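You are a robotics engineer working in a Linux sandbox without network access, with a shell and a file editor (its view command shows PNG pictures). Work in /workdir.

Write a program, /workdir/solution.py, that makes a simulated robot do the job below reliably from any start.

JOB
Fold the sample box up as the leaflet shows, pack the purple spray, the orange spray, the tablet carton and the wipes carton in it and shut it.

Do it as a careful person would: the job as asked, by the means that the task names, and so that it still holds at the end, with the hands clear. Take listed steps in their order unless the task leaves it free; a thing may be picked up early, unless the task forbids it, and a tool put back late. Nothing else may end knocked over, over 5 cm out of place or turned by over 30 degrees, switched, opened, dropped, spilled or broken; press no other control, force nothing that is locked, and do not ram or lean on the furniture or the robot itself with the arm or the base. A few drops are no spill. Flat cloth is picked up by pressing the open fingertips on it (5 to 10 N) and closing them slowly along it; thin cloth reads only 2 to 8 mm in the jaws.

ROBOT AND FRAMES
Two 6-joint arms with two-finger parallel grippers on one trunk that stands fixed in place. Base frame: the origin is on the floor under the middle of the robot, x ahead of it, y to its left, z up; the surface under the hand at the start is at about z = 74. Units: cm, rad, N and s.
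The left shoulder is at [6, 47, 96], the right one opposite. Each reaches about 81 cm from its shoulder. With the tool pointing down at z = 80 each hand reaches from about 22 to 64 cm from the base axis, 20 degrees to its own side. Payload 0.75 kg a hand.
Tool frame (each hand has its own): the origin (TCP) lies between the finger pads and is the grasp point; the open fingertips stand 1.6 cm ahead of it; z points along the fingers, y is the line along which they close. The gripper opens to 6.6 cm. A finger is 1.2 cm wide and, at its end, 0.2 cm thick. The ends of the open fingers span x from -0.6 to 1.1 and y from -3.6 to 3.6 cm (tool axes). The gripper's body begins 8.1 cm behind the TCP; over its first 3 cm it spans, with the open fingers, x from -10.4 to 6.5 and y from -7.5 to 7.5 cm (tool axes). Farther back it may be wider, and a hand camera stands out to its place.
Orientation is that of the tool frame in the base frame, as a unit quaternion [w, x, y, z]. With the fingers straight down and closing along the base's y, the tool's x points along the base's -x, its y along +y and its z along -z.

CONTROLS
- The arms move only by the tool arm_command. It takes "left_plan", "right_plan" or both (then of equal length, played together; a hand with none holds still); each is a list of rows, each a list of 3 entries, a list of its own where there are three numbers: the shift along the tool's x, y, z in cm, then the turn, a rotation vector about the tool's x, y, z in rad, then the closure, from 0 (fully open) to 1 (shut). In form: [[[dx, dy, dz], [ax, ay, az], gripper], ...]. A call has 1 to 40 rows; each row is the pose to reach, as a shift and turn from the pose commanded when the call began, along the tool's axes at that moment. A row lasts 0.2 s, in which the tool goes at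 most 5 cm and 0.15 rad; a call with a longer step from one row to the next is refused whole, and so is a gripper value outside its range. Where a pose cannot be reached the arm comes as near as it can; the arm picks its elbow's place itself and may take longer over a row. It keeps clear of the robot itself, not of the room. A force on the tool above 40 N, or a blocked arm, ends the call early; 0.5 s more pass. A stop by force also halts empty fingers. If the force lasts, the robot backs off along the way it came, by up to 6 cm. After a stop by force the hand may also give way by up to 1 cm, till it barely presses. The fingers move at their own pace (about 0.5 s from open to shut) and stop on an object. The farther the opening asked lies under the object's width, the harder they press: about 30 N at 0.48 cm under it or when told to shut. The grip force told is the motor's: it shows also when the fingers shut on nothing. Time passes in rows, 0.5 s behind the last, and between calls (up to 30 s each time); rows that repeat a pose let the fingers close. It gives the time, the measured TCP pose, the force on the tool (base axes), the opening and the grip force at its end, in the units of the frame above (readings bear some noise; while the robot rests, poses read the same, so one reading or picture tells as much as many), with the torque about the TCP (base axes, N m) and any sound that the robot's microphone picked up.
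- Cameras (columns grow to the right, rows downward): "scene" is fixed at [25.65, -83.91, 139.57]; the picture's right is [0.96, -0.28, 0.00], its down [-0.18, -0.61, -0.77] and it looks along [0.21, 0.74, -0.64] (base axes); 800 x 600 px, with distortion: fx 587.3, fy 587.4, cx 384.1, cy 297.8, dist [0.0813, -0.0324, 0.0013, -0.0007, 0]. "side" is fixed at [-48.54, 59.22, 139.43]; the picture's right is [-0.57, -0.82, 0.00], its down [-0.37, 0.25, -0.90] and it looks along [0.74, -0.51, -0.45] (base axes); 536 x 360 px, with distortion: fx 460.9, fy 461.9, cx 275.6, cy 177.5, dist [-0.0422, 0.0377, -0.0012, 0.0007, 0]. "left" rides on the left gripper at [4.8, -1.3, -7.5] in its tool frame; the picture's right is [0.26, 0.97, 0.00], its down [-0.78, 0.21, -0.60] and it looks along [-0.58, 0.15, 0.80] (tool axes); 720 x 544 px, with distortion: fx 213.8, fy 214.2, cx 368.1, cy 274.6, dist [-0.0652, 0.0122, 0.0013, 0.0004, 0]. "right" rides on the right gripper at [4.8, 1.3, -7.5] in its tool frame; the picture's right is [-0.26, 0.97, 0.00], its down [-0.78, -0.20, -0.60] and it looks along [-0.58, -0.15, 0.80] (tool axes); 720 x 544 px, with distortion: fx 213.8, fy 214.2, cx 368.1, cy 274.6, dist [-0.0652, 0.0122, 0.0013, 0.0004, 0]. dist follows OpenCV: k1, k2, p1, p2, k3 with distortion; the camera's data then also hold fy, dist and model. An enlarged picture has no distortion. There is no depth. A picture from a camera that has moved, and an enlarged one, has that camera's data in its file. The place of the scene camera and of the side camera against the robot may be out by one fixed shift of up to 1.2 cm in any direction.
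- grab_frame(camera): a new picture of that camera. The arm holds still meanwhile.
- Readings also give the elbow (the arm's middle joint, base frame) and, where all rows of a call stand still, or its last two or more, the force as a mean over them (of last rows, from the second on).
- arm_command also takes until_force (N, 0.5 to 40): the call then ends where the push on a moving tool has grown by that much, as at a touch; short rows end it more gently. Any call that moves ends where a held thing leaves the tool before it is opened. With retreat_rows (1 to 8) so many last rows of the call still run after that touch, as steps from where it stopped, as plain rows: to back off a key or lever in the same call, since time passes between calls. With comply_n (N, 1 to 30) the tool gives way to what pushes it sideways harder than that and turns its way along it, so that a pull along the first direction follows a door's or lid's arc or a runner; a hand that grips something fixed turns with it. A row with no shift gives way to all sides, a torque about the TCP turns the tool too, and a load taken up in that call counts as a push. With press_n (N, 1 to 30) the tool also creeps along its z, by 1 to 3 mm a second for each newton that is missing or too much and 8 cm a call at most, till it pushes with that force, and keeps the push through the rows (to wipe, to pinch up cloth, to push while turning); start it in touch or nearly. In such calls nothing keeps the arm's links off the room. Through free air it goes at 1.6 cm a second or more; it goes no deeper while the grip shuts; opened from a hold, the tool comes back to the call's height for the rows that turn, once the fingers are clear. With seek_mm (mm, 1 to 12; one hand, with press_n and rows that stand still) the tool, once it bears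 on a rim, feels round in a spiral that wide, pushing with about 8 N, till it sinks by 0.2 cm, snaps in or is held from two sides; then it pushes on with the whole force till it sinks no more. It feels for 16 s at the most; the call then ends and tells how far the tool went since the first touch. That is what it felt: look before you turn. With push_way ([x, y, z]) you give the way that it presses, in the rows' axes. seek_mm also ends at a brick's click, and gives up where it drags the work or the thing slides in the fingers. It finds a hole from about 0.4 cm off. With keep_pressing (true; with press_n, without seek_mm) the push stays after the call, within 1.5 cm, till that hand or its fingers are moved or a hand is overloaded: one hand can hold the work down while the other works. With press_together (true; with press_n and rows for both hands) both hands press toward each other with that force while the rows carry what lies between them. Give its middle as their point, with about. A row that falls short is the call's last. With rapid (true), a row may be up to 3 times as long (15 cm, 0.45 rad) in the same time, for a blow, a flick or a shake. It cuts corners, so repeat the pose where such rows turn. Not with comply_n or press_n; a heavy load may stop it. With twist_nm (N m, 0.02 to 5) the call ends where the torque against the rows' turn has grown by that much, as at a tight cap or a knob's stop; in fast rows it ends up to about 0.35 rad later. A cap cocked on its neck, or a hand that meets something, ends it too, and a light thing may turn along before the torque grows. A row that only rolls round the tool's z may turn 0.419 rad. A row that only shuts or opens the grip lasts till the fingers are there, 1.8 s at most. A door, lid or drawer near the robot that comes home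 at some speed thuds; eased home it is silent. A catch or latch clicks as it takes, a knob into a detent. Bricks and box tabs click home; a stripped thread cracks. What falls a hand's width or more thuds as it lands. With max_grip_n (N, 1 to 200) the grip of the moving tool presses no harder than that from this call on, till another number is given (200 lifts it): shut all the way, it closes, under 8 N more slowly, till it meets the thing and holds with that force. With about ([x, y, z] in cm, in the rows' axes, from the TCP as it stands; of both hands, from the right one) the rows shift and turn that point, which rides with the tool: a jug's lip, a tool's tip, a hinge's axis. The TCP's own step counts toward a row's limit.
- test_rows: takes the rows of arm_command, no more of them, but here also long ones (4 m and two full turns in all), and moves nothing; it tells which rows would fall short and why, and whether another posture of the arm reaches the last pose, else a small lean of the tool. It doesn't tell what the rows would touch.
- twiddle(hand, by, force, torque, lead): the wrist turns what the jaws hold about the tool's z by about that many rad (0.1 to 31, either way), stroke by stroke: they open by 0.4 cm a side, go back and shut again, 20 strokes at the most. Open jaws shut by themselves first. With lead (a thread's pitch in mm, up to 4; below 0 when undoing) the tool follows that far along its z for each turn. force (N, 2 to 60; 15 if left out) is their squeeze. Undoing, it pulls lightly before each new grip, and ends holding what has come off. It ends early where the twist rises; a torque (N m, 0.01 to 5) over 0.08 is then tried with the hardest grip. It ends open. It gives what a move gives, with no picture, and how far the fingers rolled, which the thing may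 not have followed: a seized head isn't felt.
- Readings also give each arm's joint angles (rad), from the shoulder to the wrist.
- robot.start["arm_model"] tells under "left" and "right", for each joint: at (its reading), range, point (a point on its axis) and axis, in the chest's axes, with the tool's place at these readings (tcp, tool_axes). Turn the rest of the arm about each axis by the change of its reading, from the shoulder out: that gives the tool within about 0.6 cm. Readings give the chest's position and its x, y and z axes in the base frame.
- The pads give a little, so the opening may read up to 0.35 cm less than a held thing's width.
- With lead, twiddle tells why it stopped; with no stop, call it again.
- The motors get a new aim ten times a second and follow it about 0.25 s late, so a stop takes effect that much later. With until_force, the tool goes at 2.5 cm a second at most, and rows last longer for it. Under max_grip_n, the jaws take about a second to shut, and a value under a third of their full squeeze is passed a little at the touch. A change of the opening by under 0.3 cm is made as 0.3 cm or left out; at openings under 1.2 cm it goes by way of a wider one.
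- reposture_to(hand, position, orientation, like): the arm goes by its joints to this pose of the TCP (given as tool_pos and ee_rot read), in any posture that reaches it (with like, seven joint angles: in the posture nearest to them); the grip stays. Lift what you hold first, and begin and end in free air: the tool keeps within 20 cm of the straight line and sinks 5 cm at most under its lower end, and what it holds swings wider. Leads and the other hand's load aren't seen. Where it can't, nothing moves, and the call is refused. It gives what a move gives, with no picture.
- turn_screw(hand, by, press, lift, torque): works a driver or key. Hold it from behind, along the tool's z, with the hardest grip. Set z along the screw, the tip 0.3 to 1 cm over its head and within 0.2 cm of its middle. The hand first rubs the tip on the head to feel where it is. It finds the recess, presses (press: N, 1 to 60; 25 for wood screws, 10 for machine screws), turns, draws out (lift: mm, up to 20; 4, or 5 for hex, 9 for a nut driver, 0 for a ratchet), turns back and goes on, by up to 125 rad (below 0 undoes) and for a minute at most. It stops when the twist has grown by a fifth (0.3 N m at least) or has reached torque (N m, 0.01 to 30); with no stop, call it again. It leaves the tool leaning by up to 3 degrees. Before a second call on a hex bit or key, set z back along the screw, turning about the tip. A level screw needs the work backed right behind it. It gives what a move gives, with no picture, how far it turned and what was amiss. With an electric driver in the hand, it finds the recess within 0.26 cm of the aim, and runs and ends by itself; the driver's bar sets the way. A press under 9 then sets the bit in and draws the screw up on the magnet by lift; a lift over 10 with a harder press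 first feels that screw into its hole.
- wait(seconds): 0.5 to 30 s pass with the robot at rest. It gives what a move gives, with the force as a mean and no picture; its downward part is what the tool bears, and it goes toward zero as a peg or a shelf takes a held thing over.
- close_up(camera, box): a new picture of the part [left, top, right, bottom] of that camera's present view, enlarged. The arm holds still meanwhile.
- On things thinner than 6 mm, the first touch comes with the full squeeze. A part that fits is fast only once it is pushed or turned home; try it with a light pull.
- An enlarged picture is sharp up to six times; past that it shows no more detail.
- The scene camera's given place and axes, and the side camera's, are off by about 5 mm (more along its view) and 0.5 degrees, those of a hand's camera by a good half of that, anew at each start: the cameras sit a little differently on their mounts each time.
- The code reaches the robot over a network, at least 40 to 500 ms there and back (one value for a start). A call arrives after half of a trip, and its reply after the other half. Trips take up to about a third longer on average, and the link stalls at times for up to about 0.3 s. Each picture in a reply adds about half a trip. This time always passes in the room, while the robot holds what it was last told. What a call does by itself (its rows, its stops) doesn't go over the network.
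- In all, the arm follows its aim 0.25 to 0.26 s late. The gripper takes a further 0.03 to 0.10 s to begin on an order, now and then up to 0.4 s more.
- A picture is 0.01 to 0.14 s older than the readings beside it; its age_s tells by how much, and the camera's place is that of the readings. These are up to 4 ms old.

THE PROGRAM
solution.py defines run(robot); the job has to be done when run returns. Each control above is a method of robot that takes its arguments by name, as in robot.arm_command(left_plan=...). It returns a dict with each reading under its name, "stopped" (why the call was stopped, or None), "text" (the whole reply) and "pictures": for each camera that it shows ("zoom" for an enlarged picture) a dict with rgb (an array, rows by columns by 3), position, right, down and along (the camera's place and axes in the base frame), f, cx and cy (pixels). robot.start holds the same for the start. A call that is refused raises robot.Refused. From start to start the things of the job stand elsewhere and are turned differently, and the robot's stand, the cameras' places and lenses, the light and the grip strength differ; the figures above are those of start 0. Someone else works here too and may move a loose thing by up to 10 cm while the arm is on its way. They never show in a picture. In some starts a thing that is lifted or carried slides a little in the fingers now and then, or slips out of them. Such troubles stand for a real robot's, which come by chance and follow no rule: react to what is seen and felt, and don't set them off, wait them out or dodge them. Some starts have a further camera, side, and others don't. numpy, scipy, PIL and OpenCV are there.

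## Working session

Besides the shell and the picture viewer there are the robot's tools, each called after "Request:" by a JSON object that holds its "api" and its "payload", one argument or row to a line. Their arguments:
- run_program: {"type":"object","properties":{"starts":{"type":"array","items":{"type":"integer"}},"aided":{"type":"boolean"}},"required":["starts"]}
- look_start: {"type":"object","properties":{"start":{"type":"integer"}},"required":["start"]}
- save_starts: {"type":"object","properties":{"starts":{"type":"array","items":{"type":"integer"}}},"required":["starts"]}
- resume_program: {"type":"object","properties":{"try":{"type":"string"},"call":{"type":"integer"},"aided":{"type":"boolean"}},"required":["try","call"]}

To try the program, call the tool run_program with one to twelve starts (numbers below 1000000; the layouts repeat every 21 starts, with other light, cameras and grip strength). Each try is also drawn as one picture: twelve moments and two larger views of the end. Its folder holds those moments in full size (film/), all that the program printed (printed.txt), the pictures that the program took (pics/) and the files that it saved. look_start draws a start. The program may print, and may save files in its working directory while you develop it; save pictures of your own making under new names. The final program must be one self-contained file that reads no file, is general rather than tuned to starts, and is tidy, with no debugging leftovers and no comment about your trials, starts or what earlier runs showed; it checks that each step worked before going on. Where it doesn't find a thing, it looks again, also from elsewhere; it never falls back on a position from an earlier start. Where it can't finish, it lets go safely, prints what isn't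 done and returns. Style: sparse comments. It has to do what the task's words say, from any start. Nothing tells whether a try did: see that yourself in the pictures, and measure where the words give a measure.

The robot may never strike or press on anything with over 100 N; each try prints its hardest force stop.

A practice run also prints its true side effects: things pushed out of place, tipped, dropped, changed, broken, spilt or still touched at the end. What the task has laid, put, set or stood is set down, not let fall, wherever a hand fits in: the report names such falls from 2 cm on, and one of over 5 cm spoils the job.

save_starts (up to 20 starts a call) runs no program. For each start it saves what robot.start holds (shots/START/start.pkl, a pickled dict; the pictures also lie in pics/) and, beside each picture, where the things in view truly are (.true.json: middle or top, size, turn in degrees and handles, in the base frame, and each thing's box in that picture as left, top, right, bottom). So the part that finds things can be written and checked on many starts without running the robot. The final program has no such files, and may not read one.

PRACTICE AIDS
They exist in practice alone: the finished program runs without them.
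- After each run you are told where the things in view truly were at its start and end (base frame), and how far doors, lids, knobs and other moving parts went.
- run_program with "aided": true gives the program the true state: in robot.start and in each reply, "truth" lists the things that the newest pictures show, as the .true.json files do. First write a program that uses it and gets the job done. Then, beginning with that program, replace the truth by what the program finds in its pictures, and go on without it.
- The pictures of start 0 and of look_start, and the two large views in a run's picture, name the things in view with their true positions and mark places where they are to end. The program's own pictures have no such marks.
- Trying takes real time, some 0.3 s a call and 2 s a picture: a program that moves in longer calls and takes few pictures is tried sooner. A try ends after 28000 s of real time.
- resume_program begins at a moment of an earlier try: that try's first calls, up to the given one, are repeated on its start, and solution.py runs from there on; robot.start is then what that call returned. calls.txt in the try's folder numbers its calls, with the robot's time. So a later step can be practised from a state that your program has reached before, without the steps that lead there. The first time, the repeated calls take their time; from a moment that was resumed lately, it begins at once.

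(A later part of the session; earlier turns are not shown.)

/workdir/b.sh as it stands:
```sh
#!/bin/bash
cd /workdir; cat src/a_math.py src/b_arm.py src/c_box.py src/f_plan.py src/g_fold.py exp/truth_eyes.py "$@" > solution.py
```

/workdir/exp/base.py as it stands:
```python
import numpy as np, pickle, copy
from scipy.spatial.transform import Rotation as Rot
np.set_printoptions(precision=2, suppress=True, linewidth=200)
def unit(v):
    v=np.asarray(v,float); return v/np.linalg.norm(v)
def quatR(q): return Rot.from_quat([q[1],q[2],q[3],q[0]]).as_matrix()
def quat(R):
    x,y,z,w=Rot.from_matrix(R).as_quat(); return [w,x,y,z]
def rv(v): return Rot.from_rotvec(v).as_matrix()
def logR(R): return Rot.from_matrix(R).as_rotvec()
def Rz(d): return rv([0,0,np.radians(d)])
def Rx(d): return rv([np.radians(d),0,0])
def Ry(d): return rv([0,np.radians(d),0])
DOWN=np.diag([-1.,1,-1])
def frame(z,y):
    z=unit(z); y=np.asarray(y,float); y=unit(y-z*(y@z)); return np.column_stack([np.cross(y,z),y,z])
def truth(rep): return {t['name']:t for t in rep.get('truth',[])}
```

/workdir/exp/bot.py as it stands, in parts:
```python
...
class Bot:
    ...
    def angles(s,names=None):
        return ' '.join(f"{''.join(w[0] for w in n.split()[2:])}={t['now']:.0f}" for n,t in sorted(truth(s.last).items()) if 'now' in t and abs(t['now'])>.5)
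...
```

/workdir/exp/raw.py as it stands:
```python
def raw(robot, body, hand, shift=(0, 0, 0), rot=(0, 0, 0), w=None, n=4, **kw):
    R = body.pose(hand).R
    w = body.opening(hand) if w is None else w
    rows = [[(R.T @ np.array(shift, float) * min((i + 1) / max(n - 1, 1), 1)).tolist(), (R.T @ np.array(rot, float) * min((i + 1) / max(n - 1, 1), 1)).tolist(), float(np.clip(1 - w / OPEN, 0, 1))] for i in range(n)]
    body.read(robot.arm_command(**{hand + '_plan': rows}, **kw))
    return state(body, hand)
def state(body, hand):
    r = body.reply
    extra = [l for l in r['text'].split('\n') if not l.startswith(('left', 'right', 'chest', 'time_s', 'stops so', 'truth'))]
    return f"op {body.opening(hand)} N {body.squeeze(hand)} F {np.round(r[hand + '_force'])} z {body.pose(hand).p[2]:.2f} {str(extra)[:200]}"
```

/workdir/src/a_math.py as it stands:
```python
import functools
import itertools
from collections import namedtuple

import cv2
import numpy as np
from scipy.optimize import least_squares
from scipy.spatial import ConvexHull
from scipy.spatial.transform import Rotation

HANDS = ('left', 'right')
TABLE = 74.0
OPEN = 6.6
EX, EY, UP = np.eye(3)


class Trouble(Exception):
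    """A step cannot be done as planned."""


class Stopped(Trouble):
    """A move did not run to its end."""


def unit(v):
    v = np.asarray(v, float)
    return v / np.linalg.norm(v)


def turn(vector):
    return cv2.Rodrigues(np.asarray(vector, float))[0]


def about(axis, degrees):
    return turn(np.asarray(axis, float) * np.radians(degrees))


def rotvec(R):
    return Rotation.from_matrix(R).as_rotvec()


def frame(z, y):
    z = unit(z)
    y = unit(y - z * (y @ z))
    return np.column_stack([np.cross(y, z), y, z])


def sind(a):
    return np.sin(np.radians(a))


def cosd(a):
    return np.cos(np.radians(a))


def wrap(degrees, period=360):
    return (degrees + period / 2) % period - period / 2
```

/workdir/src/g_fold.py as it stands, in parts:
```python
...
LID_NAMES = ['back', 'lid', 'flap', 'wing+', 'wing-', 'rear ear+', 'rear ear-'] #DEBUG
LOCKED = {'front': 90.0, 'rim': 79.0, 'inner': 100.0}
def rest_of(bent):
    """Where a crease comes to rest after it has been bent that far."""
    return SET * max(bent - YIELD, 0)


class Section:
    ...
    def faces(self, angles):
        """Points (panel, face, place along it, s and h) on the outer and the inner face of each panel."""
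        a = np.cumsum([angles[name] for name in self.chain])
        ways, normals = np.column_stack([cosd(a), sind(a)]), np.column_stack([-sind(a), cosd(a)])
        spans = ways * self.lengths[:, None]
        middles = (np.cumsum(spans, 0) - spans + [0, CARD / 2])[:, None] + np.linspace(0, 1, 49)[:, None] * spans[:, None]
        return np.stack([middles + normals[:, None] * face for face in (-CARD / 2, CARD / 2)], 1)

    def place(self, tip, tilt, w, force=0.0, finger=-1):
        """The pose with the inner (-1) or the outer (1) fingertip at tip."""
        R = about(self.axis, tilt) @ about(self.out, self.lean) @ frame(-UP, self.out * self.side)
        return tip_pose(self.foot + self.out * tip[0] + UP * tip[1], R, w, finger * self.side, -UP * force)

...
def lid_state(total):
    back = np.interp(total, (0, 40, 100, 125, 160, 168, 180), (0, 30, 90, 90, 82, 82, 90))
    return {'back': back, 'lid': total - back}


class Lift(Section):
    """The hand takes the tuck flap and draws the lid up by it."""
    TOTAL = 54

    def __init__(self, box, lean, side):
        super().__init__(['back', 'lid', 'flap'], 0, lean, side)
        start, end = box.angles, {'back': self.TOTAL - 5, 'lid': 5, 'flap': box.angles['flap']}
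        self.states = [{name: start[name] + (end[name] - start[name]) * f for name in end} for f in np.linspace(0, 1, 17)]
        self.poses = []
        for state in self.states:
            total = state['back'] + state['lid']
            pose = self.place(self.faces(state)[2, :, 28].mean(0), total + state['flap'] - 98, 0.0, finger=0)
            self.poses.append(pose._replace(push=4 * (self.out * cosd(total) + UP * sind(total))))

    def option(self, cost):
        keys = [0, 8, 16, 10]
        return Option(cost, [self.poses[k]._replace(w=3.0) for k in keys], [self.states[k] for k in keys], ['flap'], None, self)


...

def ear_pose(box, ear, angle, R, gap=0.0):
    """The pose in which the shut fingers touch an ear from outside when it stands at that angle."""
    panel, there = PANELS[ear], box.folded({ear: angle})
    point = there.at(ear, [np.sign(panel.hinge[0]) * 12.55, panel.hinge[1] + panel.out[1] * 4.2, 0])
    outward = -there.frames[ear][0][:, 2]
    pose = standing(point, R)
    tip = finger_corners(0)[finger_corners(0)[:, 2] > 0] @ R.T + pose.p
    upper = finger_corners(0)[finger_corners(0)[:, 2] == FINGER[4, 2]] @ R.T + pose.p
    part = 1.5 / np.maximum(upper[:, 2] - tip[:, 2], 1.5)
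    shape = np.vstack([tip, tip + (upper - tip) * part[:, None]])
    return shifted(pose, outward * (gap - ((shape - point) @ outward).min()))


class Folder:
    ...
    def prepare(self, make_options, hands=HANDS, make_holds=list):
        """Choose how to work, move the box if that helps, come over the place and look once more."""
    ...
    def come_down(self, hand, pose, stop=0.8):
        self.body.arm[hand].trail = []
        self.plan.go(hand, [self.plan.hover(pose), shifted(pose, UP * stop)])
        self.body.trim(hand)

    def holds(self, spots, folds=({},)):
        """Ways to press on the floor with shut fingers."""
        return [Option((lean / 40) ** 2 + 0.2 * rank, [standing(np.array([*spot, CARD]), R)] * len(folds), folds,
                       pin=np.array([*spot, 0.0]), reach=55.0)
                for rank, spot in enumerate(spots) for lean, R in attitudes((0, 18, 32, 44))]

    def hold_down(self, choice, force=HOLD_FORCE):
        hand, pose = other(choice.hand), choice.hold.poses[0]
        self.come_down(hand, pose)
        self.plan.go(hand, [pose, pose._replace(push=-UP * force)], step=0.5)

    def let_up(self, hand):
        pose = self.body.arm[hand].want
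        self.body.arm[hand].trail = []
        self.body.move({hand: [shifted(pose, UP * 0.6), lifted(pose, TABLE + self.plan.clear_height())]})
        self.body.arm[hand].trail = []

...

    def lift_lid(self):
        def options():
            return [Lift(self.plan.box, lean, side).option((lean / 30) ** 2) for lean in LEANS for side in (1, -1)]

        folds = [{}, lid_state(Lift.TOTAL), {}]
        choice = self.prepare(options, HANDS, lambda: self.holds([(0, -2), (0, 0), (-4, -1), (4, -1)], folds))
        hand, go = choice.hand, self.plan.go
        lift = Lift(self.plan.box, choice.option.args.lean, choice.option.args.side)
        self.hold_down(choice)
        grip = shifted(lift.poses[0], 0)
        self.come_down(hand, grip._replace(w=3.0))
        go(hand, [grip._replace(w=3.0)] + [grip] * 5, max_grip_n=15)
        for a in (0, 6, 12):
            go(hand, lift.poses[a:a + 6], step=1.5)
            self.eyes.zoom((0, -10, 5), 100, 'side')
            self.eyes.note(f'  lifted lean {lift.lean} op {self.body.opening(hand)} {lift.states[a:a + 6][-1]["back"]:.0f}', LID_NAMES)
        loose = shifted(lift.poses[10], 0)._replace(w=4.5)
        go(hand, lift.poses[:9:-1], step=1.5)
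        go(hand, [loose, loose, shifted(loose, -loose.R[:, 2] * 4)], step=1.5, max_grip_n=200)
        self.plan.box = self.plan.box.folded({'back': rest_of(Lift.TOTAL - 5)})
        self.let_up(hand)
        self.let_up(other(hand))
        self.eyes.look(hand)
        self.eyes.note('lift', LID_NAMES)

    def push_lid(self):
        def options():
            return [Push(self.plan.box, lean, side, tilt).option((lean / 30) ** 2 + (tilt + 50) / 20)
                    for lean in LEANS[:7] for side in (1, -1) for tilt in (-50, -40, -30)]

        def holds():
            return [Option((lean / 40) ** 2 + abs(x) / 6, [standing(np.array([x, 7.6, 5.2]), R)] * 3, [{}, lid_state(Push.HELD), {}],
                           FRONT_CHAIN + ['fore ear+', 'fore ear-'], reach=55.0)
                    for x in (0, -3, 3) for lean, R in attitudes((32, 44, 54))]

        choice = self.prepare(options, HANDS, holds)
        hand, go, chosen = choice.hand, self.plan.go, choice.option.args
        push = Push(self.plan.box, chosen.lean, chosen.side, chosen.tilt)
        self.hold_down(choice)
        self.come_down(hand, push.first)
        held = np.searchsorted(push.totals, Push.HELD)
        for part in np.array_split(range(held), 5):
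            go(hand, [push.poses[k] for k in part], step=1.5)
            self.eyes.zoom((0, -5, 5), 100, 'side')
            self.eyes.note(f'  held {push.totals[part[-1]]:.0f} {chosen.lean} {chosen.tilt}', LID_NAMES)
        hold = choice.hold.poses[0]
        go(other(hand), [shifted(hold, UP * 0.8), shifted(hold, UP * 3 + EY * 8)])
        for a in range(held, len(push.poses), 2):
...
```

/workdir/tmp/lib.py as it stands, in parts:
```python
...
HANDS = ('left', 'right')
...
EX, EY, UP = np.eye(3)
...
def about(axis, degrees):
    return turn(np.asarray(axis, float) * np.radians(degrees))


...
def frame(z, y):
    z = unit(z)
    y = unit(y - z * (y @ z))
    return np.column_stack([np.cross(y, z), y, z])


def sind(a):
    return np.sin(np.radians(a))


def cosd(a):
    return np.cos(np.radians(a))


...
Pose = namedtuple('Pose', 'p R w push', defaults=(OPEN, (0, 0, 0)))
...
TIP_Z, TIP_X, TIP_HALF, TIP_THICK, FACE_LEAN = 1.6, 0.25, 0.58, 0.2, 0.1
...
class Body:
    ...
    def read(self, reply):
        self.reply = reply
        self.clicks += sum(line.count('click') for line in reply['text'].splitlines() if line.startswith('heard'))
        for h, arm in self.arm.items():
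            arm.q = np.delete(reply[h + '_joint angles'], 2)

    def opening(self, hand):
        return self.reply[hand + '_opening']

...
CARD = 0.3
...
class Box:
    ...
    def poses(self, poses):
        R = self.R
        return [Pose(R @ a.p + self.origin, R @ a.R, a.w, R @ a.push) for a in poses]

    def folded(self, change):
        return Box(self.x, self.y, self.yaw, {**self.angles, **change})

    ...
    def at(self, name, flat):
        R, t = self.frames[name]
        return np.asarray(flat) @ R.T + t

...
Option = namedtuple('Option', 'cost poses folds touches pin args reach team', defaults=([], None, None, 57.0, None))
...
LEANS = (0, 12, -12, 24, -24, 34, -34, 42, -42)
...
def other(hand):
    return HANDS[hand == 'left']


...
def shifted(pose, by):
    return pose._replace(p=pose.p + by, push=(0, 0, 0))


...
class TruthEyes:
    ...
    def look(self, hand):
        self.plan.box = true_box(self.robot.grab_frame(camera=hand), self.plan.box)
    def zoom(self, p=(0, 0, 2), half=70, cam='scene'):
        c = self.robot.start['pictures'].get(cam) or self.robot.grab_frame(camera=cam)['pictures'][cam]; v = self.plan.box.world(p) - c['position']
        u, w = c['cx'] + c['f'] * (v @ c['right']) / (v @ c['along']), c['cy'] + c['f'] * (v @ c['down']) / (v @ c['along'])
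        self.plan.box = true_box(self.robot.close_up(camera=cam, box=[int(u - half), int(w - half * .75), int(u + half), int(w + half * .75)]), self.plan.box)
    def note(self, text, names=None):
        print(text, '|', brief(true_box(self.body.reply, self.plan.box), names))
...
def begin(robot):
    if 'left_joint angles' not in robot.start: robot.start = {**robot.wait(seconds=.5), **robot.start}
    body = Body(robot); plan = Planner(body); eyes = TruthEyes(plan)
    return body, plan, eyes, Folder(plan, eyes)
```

View /workdir/runs/053_start9/film.png

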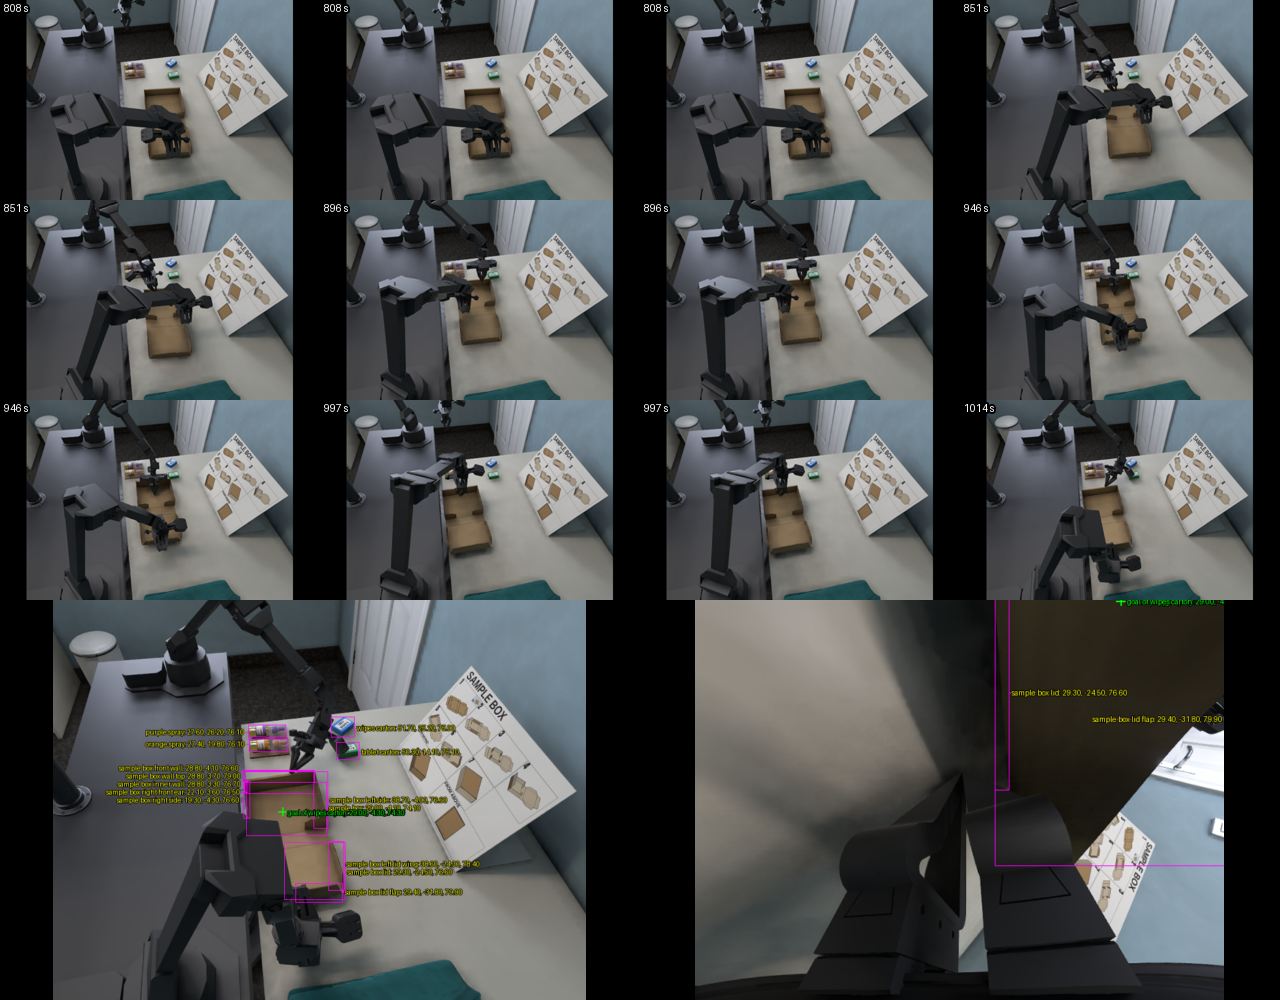

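```bash
cd /workdir
python3 - <<'E'
p='src/g_fold.py'; s=open(p).read()
a=s.index("class Lift(Section):"); b=s.index("def ear_pose(")
s=s[:a]+'''class Lift:
    """The hand takes a wing, which pivots between the fingertips, and draws the back wall up by it."""

    def __init__(self, box, mark, side, tilt):
        self.args, wing, sign = (mark, side, tilt), 'wing' + mark, int(mark + '1')
        self.states, self.poses = [], []
        for f in np.linspace(0, 1, 19):
            state = {'back': box.angles['back'] * (1 - f) + 90 * f, 'lid': box.angles['lid'] * (1 - f) + 3 * f}
            point = box.folded(state).at(wing, [11.3 * sign, -19.8, CARD / 2])
            R = about(-EX, tilt - 45 * (1 - f)) @ frame(-UP, EX * side)
            outward = UP * sind(state['back']) - EY * cosd(state['back'])
            self.states.append(state)
            self.poses.append(Pose(point - R @ [TIP_X, 0, TIP_Z], R, 0.0, 2 * outward))

    def option(self, cost):
        keys = [0, 9, 18, 11]
        return Option(cost, [self.poses[k]._replace(w=2.5 * (k in (0, 11))) for k in keys], [self.states[k] for k in keys],
                      ['wing' + self.args[0]], None, self.args)


class Push(Section):
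    """Shut fingers take the lid over from behind."""
    HELD = 148

    def __init__(self, box, lean, side, tilt):
        super().__init__(['back', 'lid'], 0, lean, side)
        back, lid = box.angles['back'], box.angles['lid']
        self.tilt, self.totals = tilt, np.linspace(back + lid - 9, 180, 36)
        self.states, self.poses = [], []
        for total in self.totals:
            lean = np.interp(total, (60, 180), (tilt, -10))
            steep, state = max(total, 112 + lean), lid_state(total)
            if state['lid'] < lid:
                state = {'back': total - lid, 'lid': lid}
            tip = self.faces(state)[1, 0, -1] - np.interp(total, (40, 95), (3.8, 3.0)) * np.array([cosd(steep), sind(steep)])
            self.poses.append(self.place(tip + [0.2 * sind(steep), 0], lean, 0.0))
            self.states.append(state)
        self.first = shifted(self.poses[0], self.out * 3.0)

    def option(self, cost):
        keys = [0, *np.searchsorted(self.totals, (75, 110, self.HELD)), -1]
        return Option(cost, [self.first] + [self.poses[k] for k in keys], [{}] + [self.states[k] for k in keys],
                      ['lid', 'flap'], None, self)


'''+s[b:]
s=s.replace("back = np.interp(total, (0, 40, 100, 125, 160, 168, 180), (0, 30, 90, 90, 82, 82, 90))","back = np.interp(total, (0, 50, 100, 125, 160, 168, 180), (0, 50, 90, 90, 84, 84, 90))")
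a=s.index("    def lift_lid(self):"); b=s.index("    def push_lid(self):")
s=s[:a]+'''    def lift_lid(self):
        def options():
            return [Lift(self.plan.box, *args).option(args[2] / 30) for args in itertools.product('+-', (1, -1), (20, 28, 36, 44))]

        folds = [{}, {'back': 90, 'lid': 5}, {}]
        choice = self.prepare(options, HANDS, lambda: self.holds([(0, -2), (0, 0), (-4, -1), (4, -1), (-5, 2), (5, 2)], folds))
        hand, go = choice.hand, self.plan.go
        lift = Lift(self.plan.box, *choice.option.args)
        self.hold_down(choice)
        grip = shifted(lift.poses[0], 0)
        self.come_down(hand, grip._replace(w=2.5))
        go(hand, [grip._replace(w=2.5)] + [grip] * 5, max_grip_n=12)
        for a in (0, 7, 14):
            go(hand, lift.poses[a:a + 7], step=1.5)
            self.eyes.zoom((0, -10, 5), 100, 'side')
            self.eyes.note(f'  lifted {lift.args} op {self.body.opening(hand)} {lift.states[a:a + 7][-1]["back"]:.0f}', LID_NAMES)
        loose = shifted(lift.poses[11], 0)._replace(w=2.5)
        go(hand, lift.poses[:10:-1], step=1.5)
        go(hand, [loose, loose, shifted(loose, -loose.R[:, 2] * 4)], step=1.5, max_grip_n=200)
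        self.plan.box = self.plan.box.folded({'back': rest_of(88)})
        self.let_up(hand)
        self.let_up(other(hand))
        self.eyes.look(hand)
        self.eyes.zoom((0, -10, 5), 100, 'side')
        self.eyes.note('lift', LID_NAMES)

'''+s[b:]
s=s.replace("(tilt + 50) / 20)\n                    for lean in LEANS[:7] for side in (1, -1) for tilt in (-50, -40, -30)]","(tilt + 65) / 20)\n                    for lean in LEANS[:7] for side in (1, -1) for tilt in (-65, -55, -45)]")
s=s.replace("""        hand, go, chosen = choice.hand, self.plan.go, choice.option.args
        push = Push(""","""        hand, go, chosen = choice.hand, self.plan.go, choice.option.args
        self.eyes.zoom((0, -10, 5), 100, 'side')
        self.eyes.note('before', LID_NAMES)
        push = Push(""")
open(p,'w').write(s)
E
cat > exp/m10.py <<'E'
BOX=(36.6,0.6,-3)
ANGLES={'side+':90,'side-':90,'fore ear+':90,'fore ear-':90,'rear ear+':90,'rear ear-':89,'wing+':88,'wing-':86,'flap':92.5,**LOCKED}
def run(robot):
    body,plan,eyes,f=begin(robot)
    eyes.look('right'); eyes.note('start')
    f.lift_lid()
    f.push_lid()
E
./b.sh exp/raw.py exp/m10.py; python3 mock.py 9 2>&1 | cut -c1-100 | sed -n '2,8p;$p'; grep -n -B3 -A3 -m3 'grab_frame' <(sed -n '680,760p' runs/053_start9/calls.txt) | cut -d- -f2- | paste - - - - ; grep -n close_up runs/053_start9/calls.txt
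```

```text
Traceback (most recent call last):
  File "/workdir/mock.py", line 36, in <module>
    runpy.run_path('/workdir/solution.py')['run'](m); print('mock ok',m.t,m.calls)
    ~~~~~~~~~~~~~~~~~~~~~~~~~~~~~~~~~~~~~~~~~~~~~^^^
  File "/workdir/solution.py", line 1192, in run
    f.lift_lid()
    ~~~~~~~~~~^^
<run_path>.Trouble: no hand can get there
680 896.3 s reposture_to	681 896.4 s test_rows	682 897.4 s arm_command	4:683 897.5 s grab_frame
684 897.7 s test_rows	685 899.3 s arm_command	686 899.4 s test_rows	-
695 911.8 s arm_command	696 911.9 s test_rows	697 914.1 s arm_command	19:698 914.2 s grab_frame
699 916.1 s reposture_to	700 916.2 s test_rows	701 923.8 s arm_command	-
709 935.5 s reposture_to	710 935.6 s test_rows	711 936.6 s arm_command	33:712 936.7 s grab_frame
713 936.9 s test_rows	714 938.6 s arm_command	715 938.7 s test_rows	
334:334 421.7 s close_up
724:724 947.7 s close_up
728:728 949.9 s close_up
732:732 951.9 s close_up
```

```bash
cd /workdir; ls; wc -l src/* exp/*.py; cat b.sh lib.sh
```

```text
b.sh
build.sh
exp
lib.sh
mock.py
pics
runs
shots
solution.py
src
start0
tmp
tools_montage.py
   59 src/a_math.py
  204 src/b_arm.py
  157 src/c_box.py
  191 src/f_plan.py
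  529 src/g_fold.py
   17 exp/base.py
   81 exp/bot.py
   11 exp/d1.py
   18 exp/e1.py
   25 exp/e10.py
    8 exp/e11.py
   27 exp/e12.py
   10 exp/e13.py
   23 exp/e2.py
   22 exp/e3.py
   26 exp/e4.py
   23 exp/e5.py
   14 exp/e6.py
   20 exp/e7.py
   18 exp/e8.py
   27 exp/e9.py
   31 exp/kin.py
   14 exp/m1.py
    7 exp/m10.py
   24 exp/m2.py
   22 exp/m3.py
   34 exp/m4.py
   20 exp/m5.py
   22 exp/m6.py
    8 exp/m7.py
   19 exp/m8.py
   16 exp/m9.py
   10 exp/raw.py
   36 exp/truth_eyes.py
 1773 total
#!/bin/bash
cd /workdir; cat src/a_math.py src/b_arm.py src/c_box.py src/f_plan.py src/g_fold.py exp/truth_eyes.py "$@" > solution.py
#!/bin/bash
cd /workdir; cat src/[a-z]_*.py exp/truth_eyes.py > tmp/lib.py
```

```bash
cd /workdir; cat src/a_math.py src/b_arm.py
```

```text
import functools
import itertools
from collections import namedtuple

import cv2
import numpy as np
from scipy.optimize import least_squares
from scipy.spatial import ConvexHull
from scipy.spatial.transform import Rotation

HANDS = ('left', 'right')
TABLE = 74.0
OPEN = 6.6
EX, EY, UP = np.eye(3)


class Trouble(Exception):
    """A step cannot be done as planned."""


class Stopped(Trouble):
    """A move did not run to its end."""


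def unit(v):
    v = np.asarray(v, float)
    return v / np.linalg.norm(v)


def turn(vector):
    return cv2.Rodrigues(np.asarray(vector, float))[0]


def about(axis, degrees):
    return turn(np.asarray(axis, float) * np.radians(degrees))


def rotvec(R):
    return Rotation.from_matrix(R).as_rotvec()


def frame(z, y):
    z = unit(z)
    y = unit(y - z * (y @ z))
    return np.column_stack([np.cross(y, z), y, z])


def sind(a):
    return np.sin(np.radians(a))


def cosd(a):
    return np.cos(np.radians(a))


def wrap(degrees, period=360):
    return (degrees + period / 2) % period - period / 2


# ---------------------------------------------------------------- arms

Pose = namedtuple('Pose', 'p R w push', defaults=(OPEN, (0, 0, 0)))
MOST_READING = 31.0
TIP_Z, TIP_X, TIP_HALF, TIP_THICK, FACE_LEAN = 1.6, 0.25, 0.58, 0.2, 0.1


def tip_pose(point, R, w, side=0, push=(0, 0, 0)):
    """Pose that puts the lowest corner of a fingertip (side -1 or 1; 0: between them) at point."""
    x = TIP_X - TIP_HALF * np.clip(R[2, 0] / 0.05, -1, 1)
    return Pose(point - R @ [x, side * (w / 2 + TIP_THICK), TIP_Z], R, w, push)


def blend(a, b, f):
    return Pose(a.p + (b.p - a.p) * f, a.R @ turn(rotvec(a.R.T @ b.R) * f), a.w + (b.w - a.w) * f,
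                np.add(a.push, np.subtract(b.push, a.push) * f))


def between(start, way, step, swing):
    """The poses of way with as many put between that no step is longer than step and swing."""
    rows = []
    for goal in way:
        n = max(np.linalg.norm(goal.p - start.p) / step, np.linalg.norm(rotvec(start.R.T @ goal.R)) / swing,
                np.linalg.norm(np.subtract(goal.push, start.push)) / 5, abs(goal.w - start.w) / 1.5, 1)
        n = int(np.ceil(n - 1e-6))
        rows += [blend(start, goal, (i + 1) / n) for i in range(n)]
        start = goal
    return rows


class Arm:
    """Kinematics of one arm, its calibration, and what its soft joints have to be told."""
    UPPER, CRANK, FORE, HAND = np.hypot(30, 6), np.arctan2(6, 30), 30.0, 20.0
    LOW = np.array([-3.054, -1.815, 0.035, -3.054, -1.832, -3.054])
    HIGH = np.array([3.054, 1.221, 3.106, 3.054, 2.199, 3.054])
    PLAY = np.array([2.5, 18, 8.3, 3.3, 4.8, 3.8]) / 1000
    STIFF = np.array([300, 200, 420, 90, 140, 20])

    def __init__(self, hand):
        self.hand = hand
        self.side = 1 if hand == 'left' else -1
        self.base = np.array([6.0, 47.0 * self.side, 96.0])
        self.sign = np.array([-self.side, 1, 1, -self.side, 1, -self.side])
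        self.calibrate(np.zeros(12))
        self.q = self.goal = self.want = self.told = None
        self.trail = []
        self.lag, self.bias = np.zeros(6), np.zeros(6)

    def calibrate(self, errors):
        """errors: joint offsets (rad), shift (cm) and tilt (rad) of the arm's foot."""
        self.offsets, self.shift, self.tilt = errors[:6], errors[6:9], turn(errors[9:12])

    def chain(self, q):
        a = q * self.sign
        R1 = turn(UP * a[0])
        elbow = self.base + R1 @ [np.sin(a[1] + self.CRANK), 0, np.cos(a[1] + self.CRANK)] * self.UPPER
        R3 = R1 @ turn(EY * (a[1] + a[2]))
        wrist = elbow + R3[:, 2] * self.FORE
        R4 = R3 @ turn(UP * a[3])
        R = R4 @ turn(EY * a[4]) @ turn(UP * a[5])
        axes = np.array([UP, R1[:, 1], R1[:, 1], R3[:, 2], R4[:, 1], R[:, 2]]) * self.sign[:, None]
        return wrist + R[:, 2] * self.HAND, R, axes, np.array([self.base, self.base, elbow, wrist, wrist, wrist])

    def place(self, q):
        """Where the tool truly is at these joint readings."""
        p, R = self.chain(q + self.offsets)[:2]
        return self.base + self.shift + self.tilt @ (p - self.base), self.tilt @ R

    def solve(self, p, R):
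        """Joint readings that truly put the tool there (nan out of reach); takes stacks of poses."""
        R = self.tilt.T @ R
        x, y, z = np.moveaxis((p - self.shift - self.base) @ self.tilt - R[..., 2] * self.HAND, -1, 0)
        c = (x * x + y * y + z * z - self.UPPER ** 2 - self.FORE ** 2) / (2 * self.UPPER * self.FORE)
        bend, waist = np.arccos(np.where(np.abs(c) <= 1, c, np.nan)), np.arctan2(y, x)
        rise = np.arctan2(np.hypot(x, y), z) - np.arctan2(self.FORE * np.sin(bend), self.UPPER + self.FORE * c)
        cw, sw, cf, sf = np.cos(waist), np.sin(waist), np.cos(rise + bend), np.sin(rise + bend)
        forearm = np.stack([cw * cf, sw * cf, -sf, -sw, cw, 0 * cw, cw * sf, sw * sf, cf], -1)
        M = forearm.reshape(x.shape + (3, 3)) @ R
        q = [waist, rise - self.CRANK, bend + self.CRANK, np.arctan2(M[..., 1, 2], M[..., 0, 2]),
             np.arccos(np.clip(M[..., 2, 2], -1, 1)), np.arctan2(M[..., 2, 1], -M[..., 2, 0])]
        return np.stack(q, -1) * self.sign - self.offsets

    def slack(self, q):
        """How far (rad) the joints are from their stops and from a straight wrist."""
        room = np.minimum(np.minimum(q - self.LOW, self.HIGH - q).min(-1), q[..., 4] - 0.3)
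        return np.nan_to_num(room, nan=-1.0)

    def sag(self, q):
        _, R, axes, _ = self.chain(q)
        hand = axes @ np.cross(UP, R[:, 2])
        upper, fore = np.sin(q[1] + self.CRANK), np.sin(q[1] + q[2])
        return np.array([0, 21 * upper + 12.5 * fore, 5.5 * fore, 8 * hand[3], 5 * hand[4], 0]) / 1000

    def aim(self, pose):
        """The pose to command next, allowing for sag, friction and the push that is wanted."""
        q = self.solve(pose.p, pose.R)
        if self.slack(q) < 0:
            raise Trouble(f'the {self.hand} arm cannot reach {np.round(pose.p)}')
        p, R, axes, points = self.chain(q)
        levers = np.cross(axes, p + R[:, 2] * TIP_Z - points) / 100
        q = q + levers @ pose.push / self.STIFF
        moving = np.abs(q - self.goal) > 0.001
        self.lag[moving] = np.sign(q - self.goal)[moving]
        self.goal[moving] = q[moving]
        spare, force = np.zeros(6), np.linalg.norm(pose.push)
        if force > 1:
            way = np.divide(pose.push, force)
            friction = np.linalg.solve(np.hstack([levers, axes]), self.PLAY * self.STIFF * self.lag)[:3]
            along = friction @ way
            room = np.sqrt(max(MOST_READING ** 2 - friction @ friction + along ** 2, 0)) - along - force
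            spare = levers @ way * max(min(np.clip(-along, 0, max(force - 12, 0)), room), -force / 4) / self.STIFF
        self.want = pose
        self.expect = np.linalg.solve(np.hstack([levers, axes]), (self.PLAY * self.lag + spare) * self.STIFF)[:3] + pose.push #DEBUG
        return self.chain(self.goal + spare - self.sag(q) - self.bias + self.PLAY * self.lag)[:2]


class Body:
    """Both arms and the calls that move them."""

    def __init__(self, robot):
        self.robot = robot
        self.arm = {h: Arm(h) for h in HANDS}
        self.clicks = 0
        self.read(robot.start)

    def read(self, reply):
        self.reply = reply
        self.clicks += sum(line.count('click') for line in reply['text'].splitlines() if line.startswith('heard'))
        for h, arm in self.arm.items():
            arm.q = np.delete(reply[h + '_joint angles'], 2)

    def opening(self, hand):
        return self.reply[hand + '_opening']

    def squeeze(self, hand):
        return self.reply[hand + '_finger_force']

    def pose(self, hand):
        return Pose(*self.arm[hand].place(self.arm[hand].q), self.opening(hand))

    def rezero(self, hand):
        """Command an absolute pose at the arm's present place, since rows count from the last command."""
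        arm = self.arm[hand]
        q = np.clip(arm.q - arm.sag(arm.q), arm.LOW + 0.005, arm.HIGH - 0.005)
        p, R = arm.chain(q)[:2]
        try:
            self.read(self.robot.reposture_to(
                hand=hand, position=p.tolist(), like=np.insert(q, 2, 0).tolist(),
                orientation=np.roll(Rotation.from_matrix(R).as_quat(), 1).tolist()))
        except self.robot.Refused:
            pass
        w = arm.want.w if arm.want else self.opening(hand)
        arm.told, arm.goal, arm.want = (p, R), arm.q.copy(), self.pose(hand)._replace(w=w)
        arm.lag, arm.bias = np.clip((q + arm.sag(q) - arm.q) / arm.PLAY, -1, 1), np.zeros(6)

    def move(self, ways, step=2.0, swing=0.09, **options):
        """Take each hand through its list of poses."""
        for h in ways:
            if self.arm[h].told is None:
                self.rezero(h)
        rows = {h: between(self.arm[h].want, way, step, swing) for h, way in ways.items()}
        count = max(map(len, rows.values()))
        for h in ways:
            self.arm[h].trail += rows[h]
        try:
            aims = {h: [(*self.arm[h].aim(r), r.w) for r in rows[h] + rows[h][-1:] * (count - len(rows[h]))]
                    for h in ways}
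            while count:
                turned = [max(np.linalg.norm(rotvec(self.arm[h].told[1].T @ aims[h][i][1])) for h in ways)
                          for i in range(min(count, 40))]
                n = next((i for i, angle in enumerate(turned) if angle > 2.6), len(turned))
                self.send({h: aims[h][:n] for h in ways}, options)
                aims, count = {h: aims[h][n:] for h in ways}, count - n
        except Trouble:
            for h in ways:
                self.arm[h].told = None
            raise

    def send(self, aims, options):
        plans = {}
        for h, rows in aims.items():
            p0, R0 = self.arm[h].told
            plans[h + '_plan'] = [[(R0.T @ (p - p0)).tolist(), rotvec(R0.T @ R).tolist(),
                                   float(np.clip(1 - w / OPEN, 0, 1))] for p, R, w in rows]
        try:
            verdict = self.robot.test_rows(**plans)
            if any('fall short' in key for key in verdict):
                raise Stopped('a move would fall short: ' + verdict['text'])
            self.read(self.robot.arm_command(**plans, **options))
        except self.robot.Refused as why:
            raise Stopped(f'a move was refused: {why}')
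        for h in aims: #DEBUG
            if globals().get('FORCES') and np.linalg.norm(self.arm[h].want.push) > 1: print('   F', h, np.round(self.reply[h + '_force']), 'exp', np.round(-self.arm[h].expect), 'push', np.round(self.arm[h].want.push), 'off', self.pose(h).p - self.arm[h].want.p, 'lag', self.arm[h].lag, 'bias', self.arm[h].bias[:3] * 1000) #DEBUG
        if self.reply['stopped']:
            raise Stopped(f"a move was stopped: {self.reply['stopped']}")
        for h, rows in aims.items():
            self.arm[h].told = rows[-1][:2]

    def trim(self, hand):
        """Learn by how much the joints have missed their goal in free air."""
        arm = self.arm[hand]
        arm.bias += np.clip(arm.q - arm.goal, -0.015, 0.015)
```

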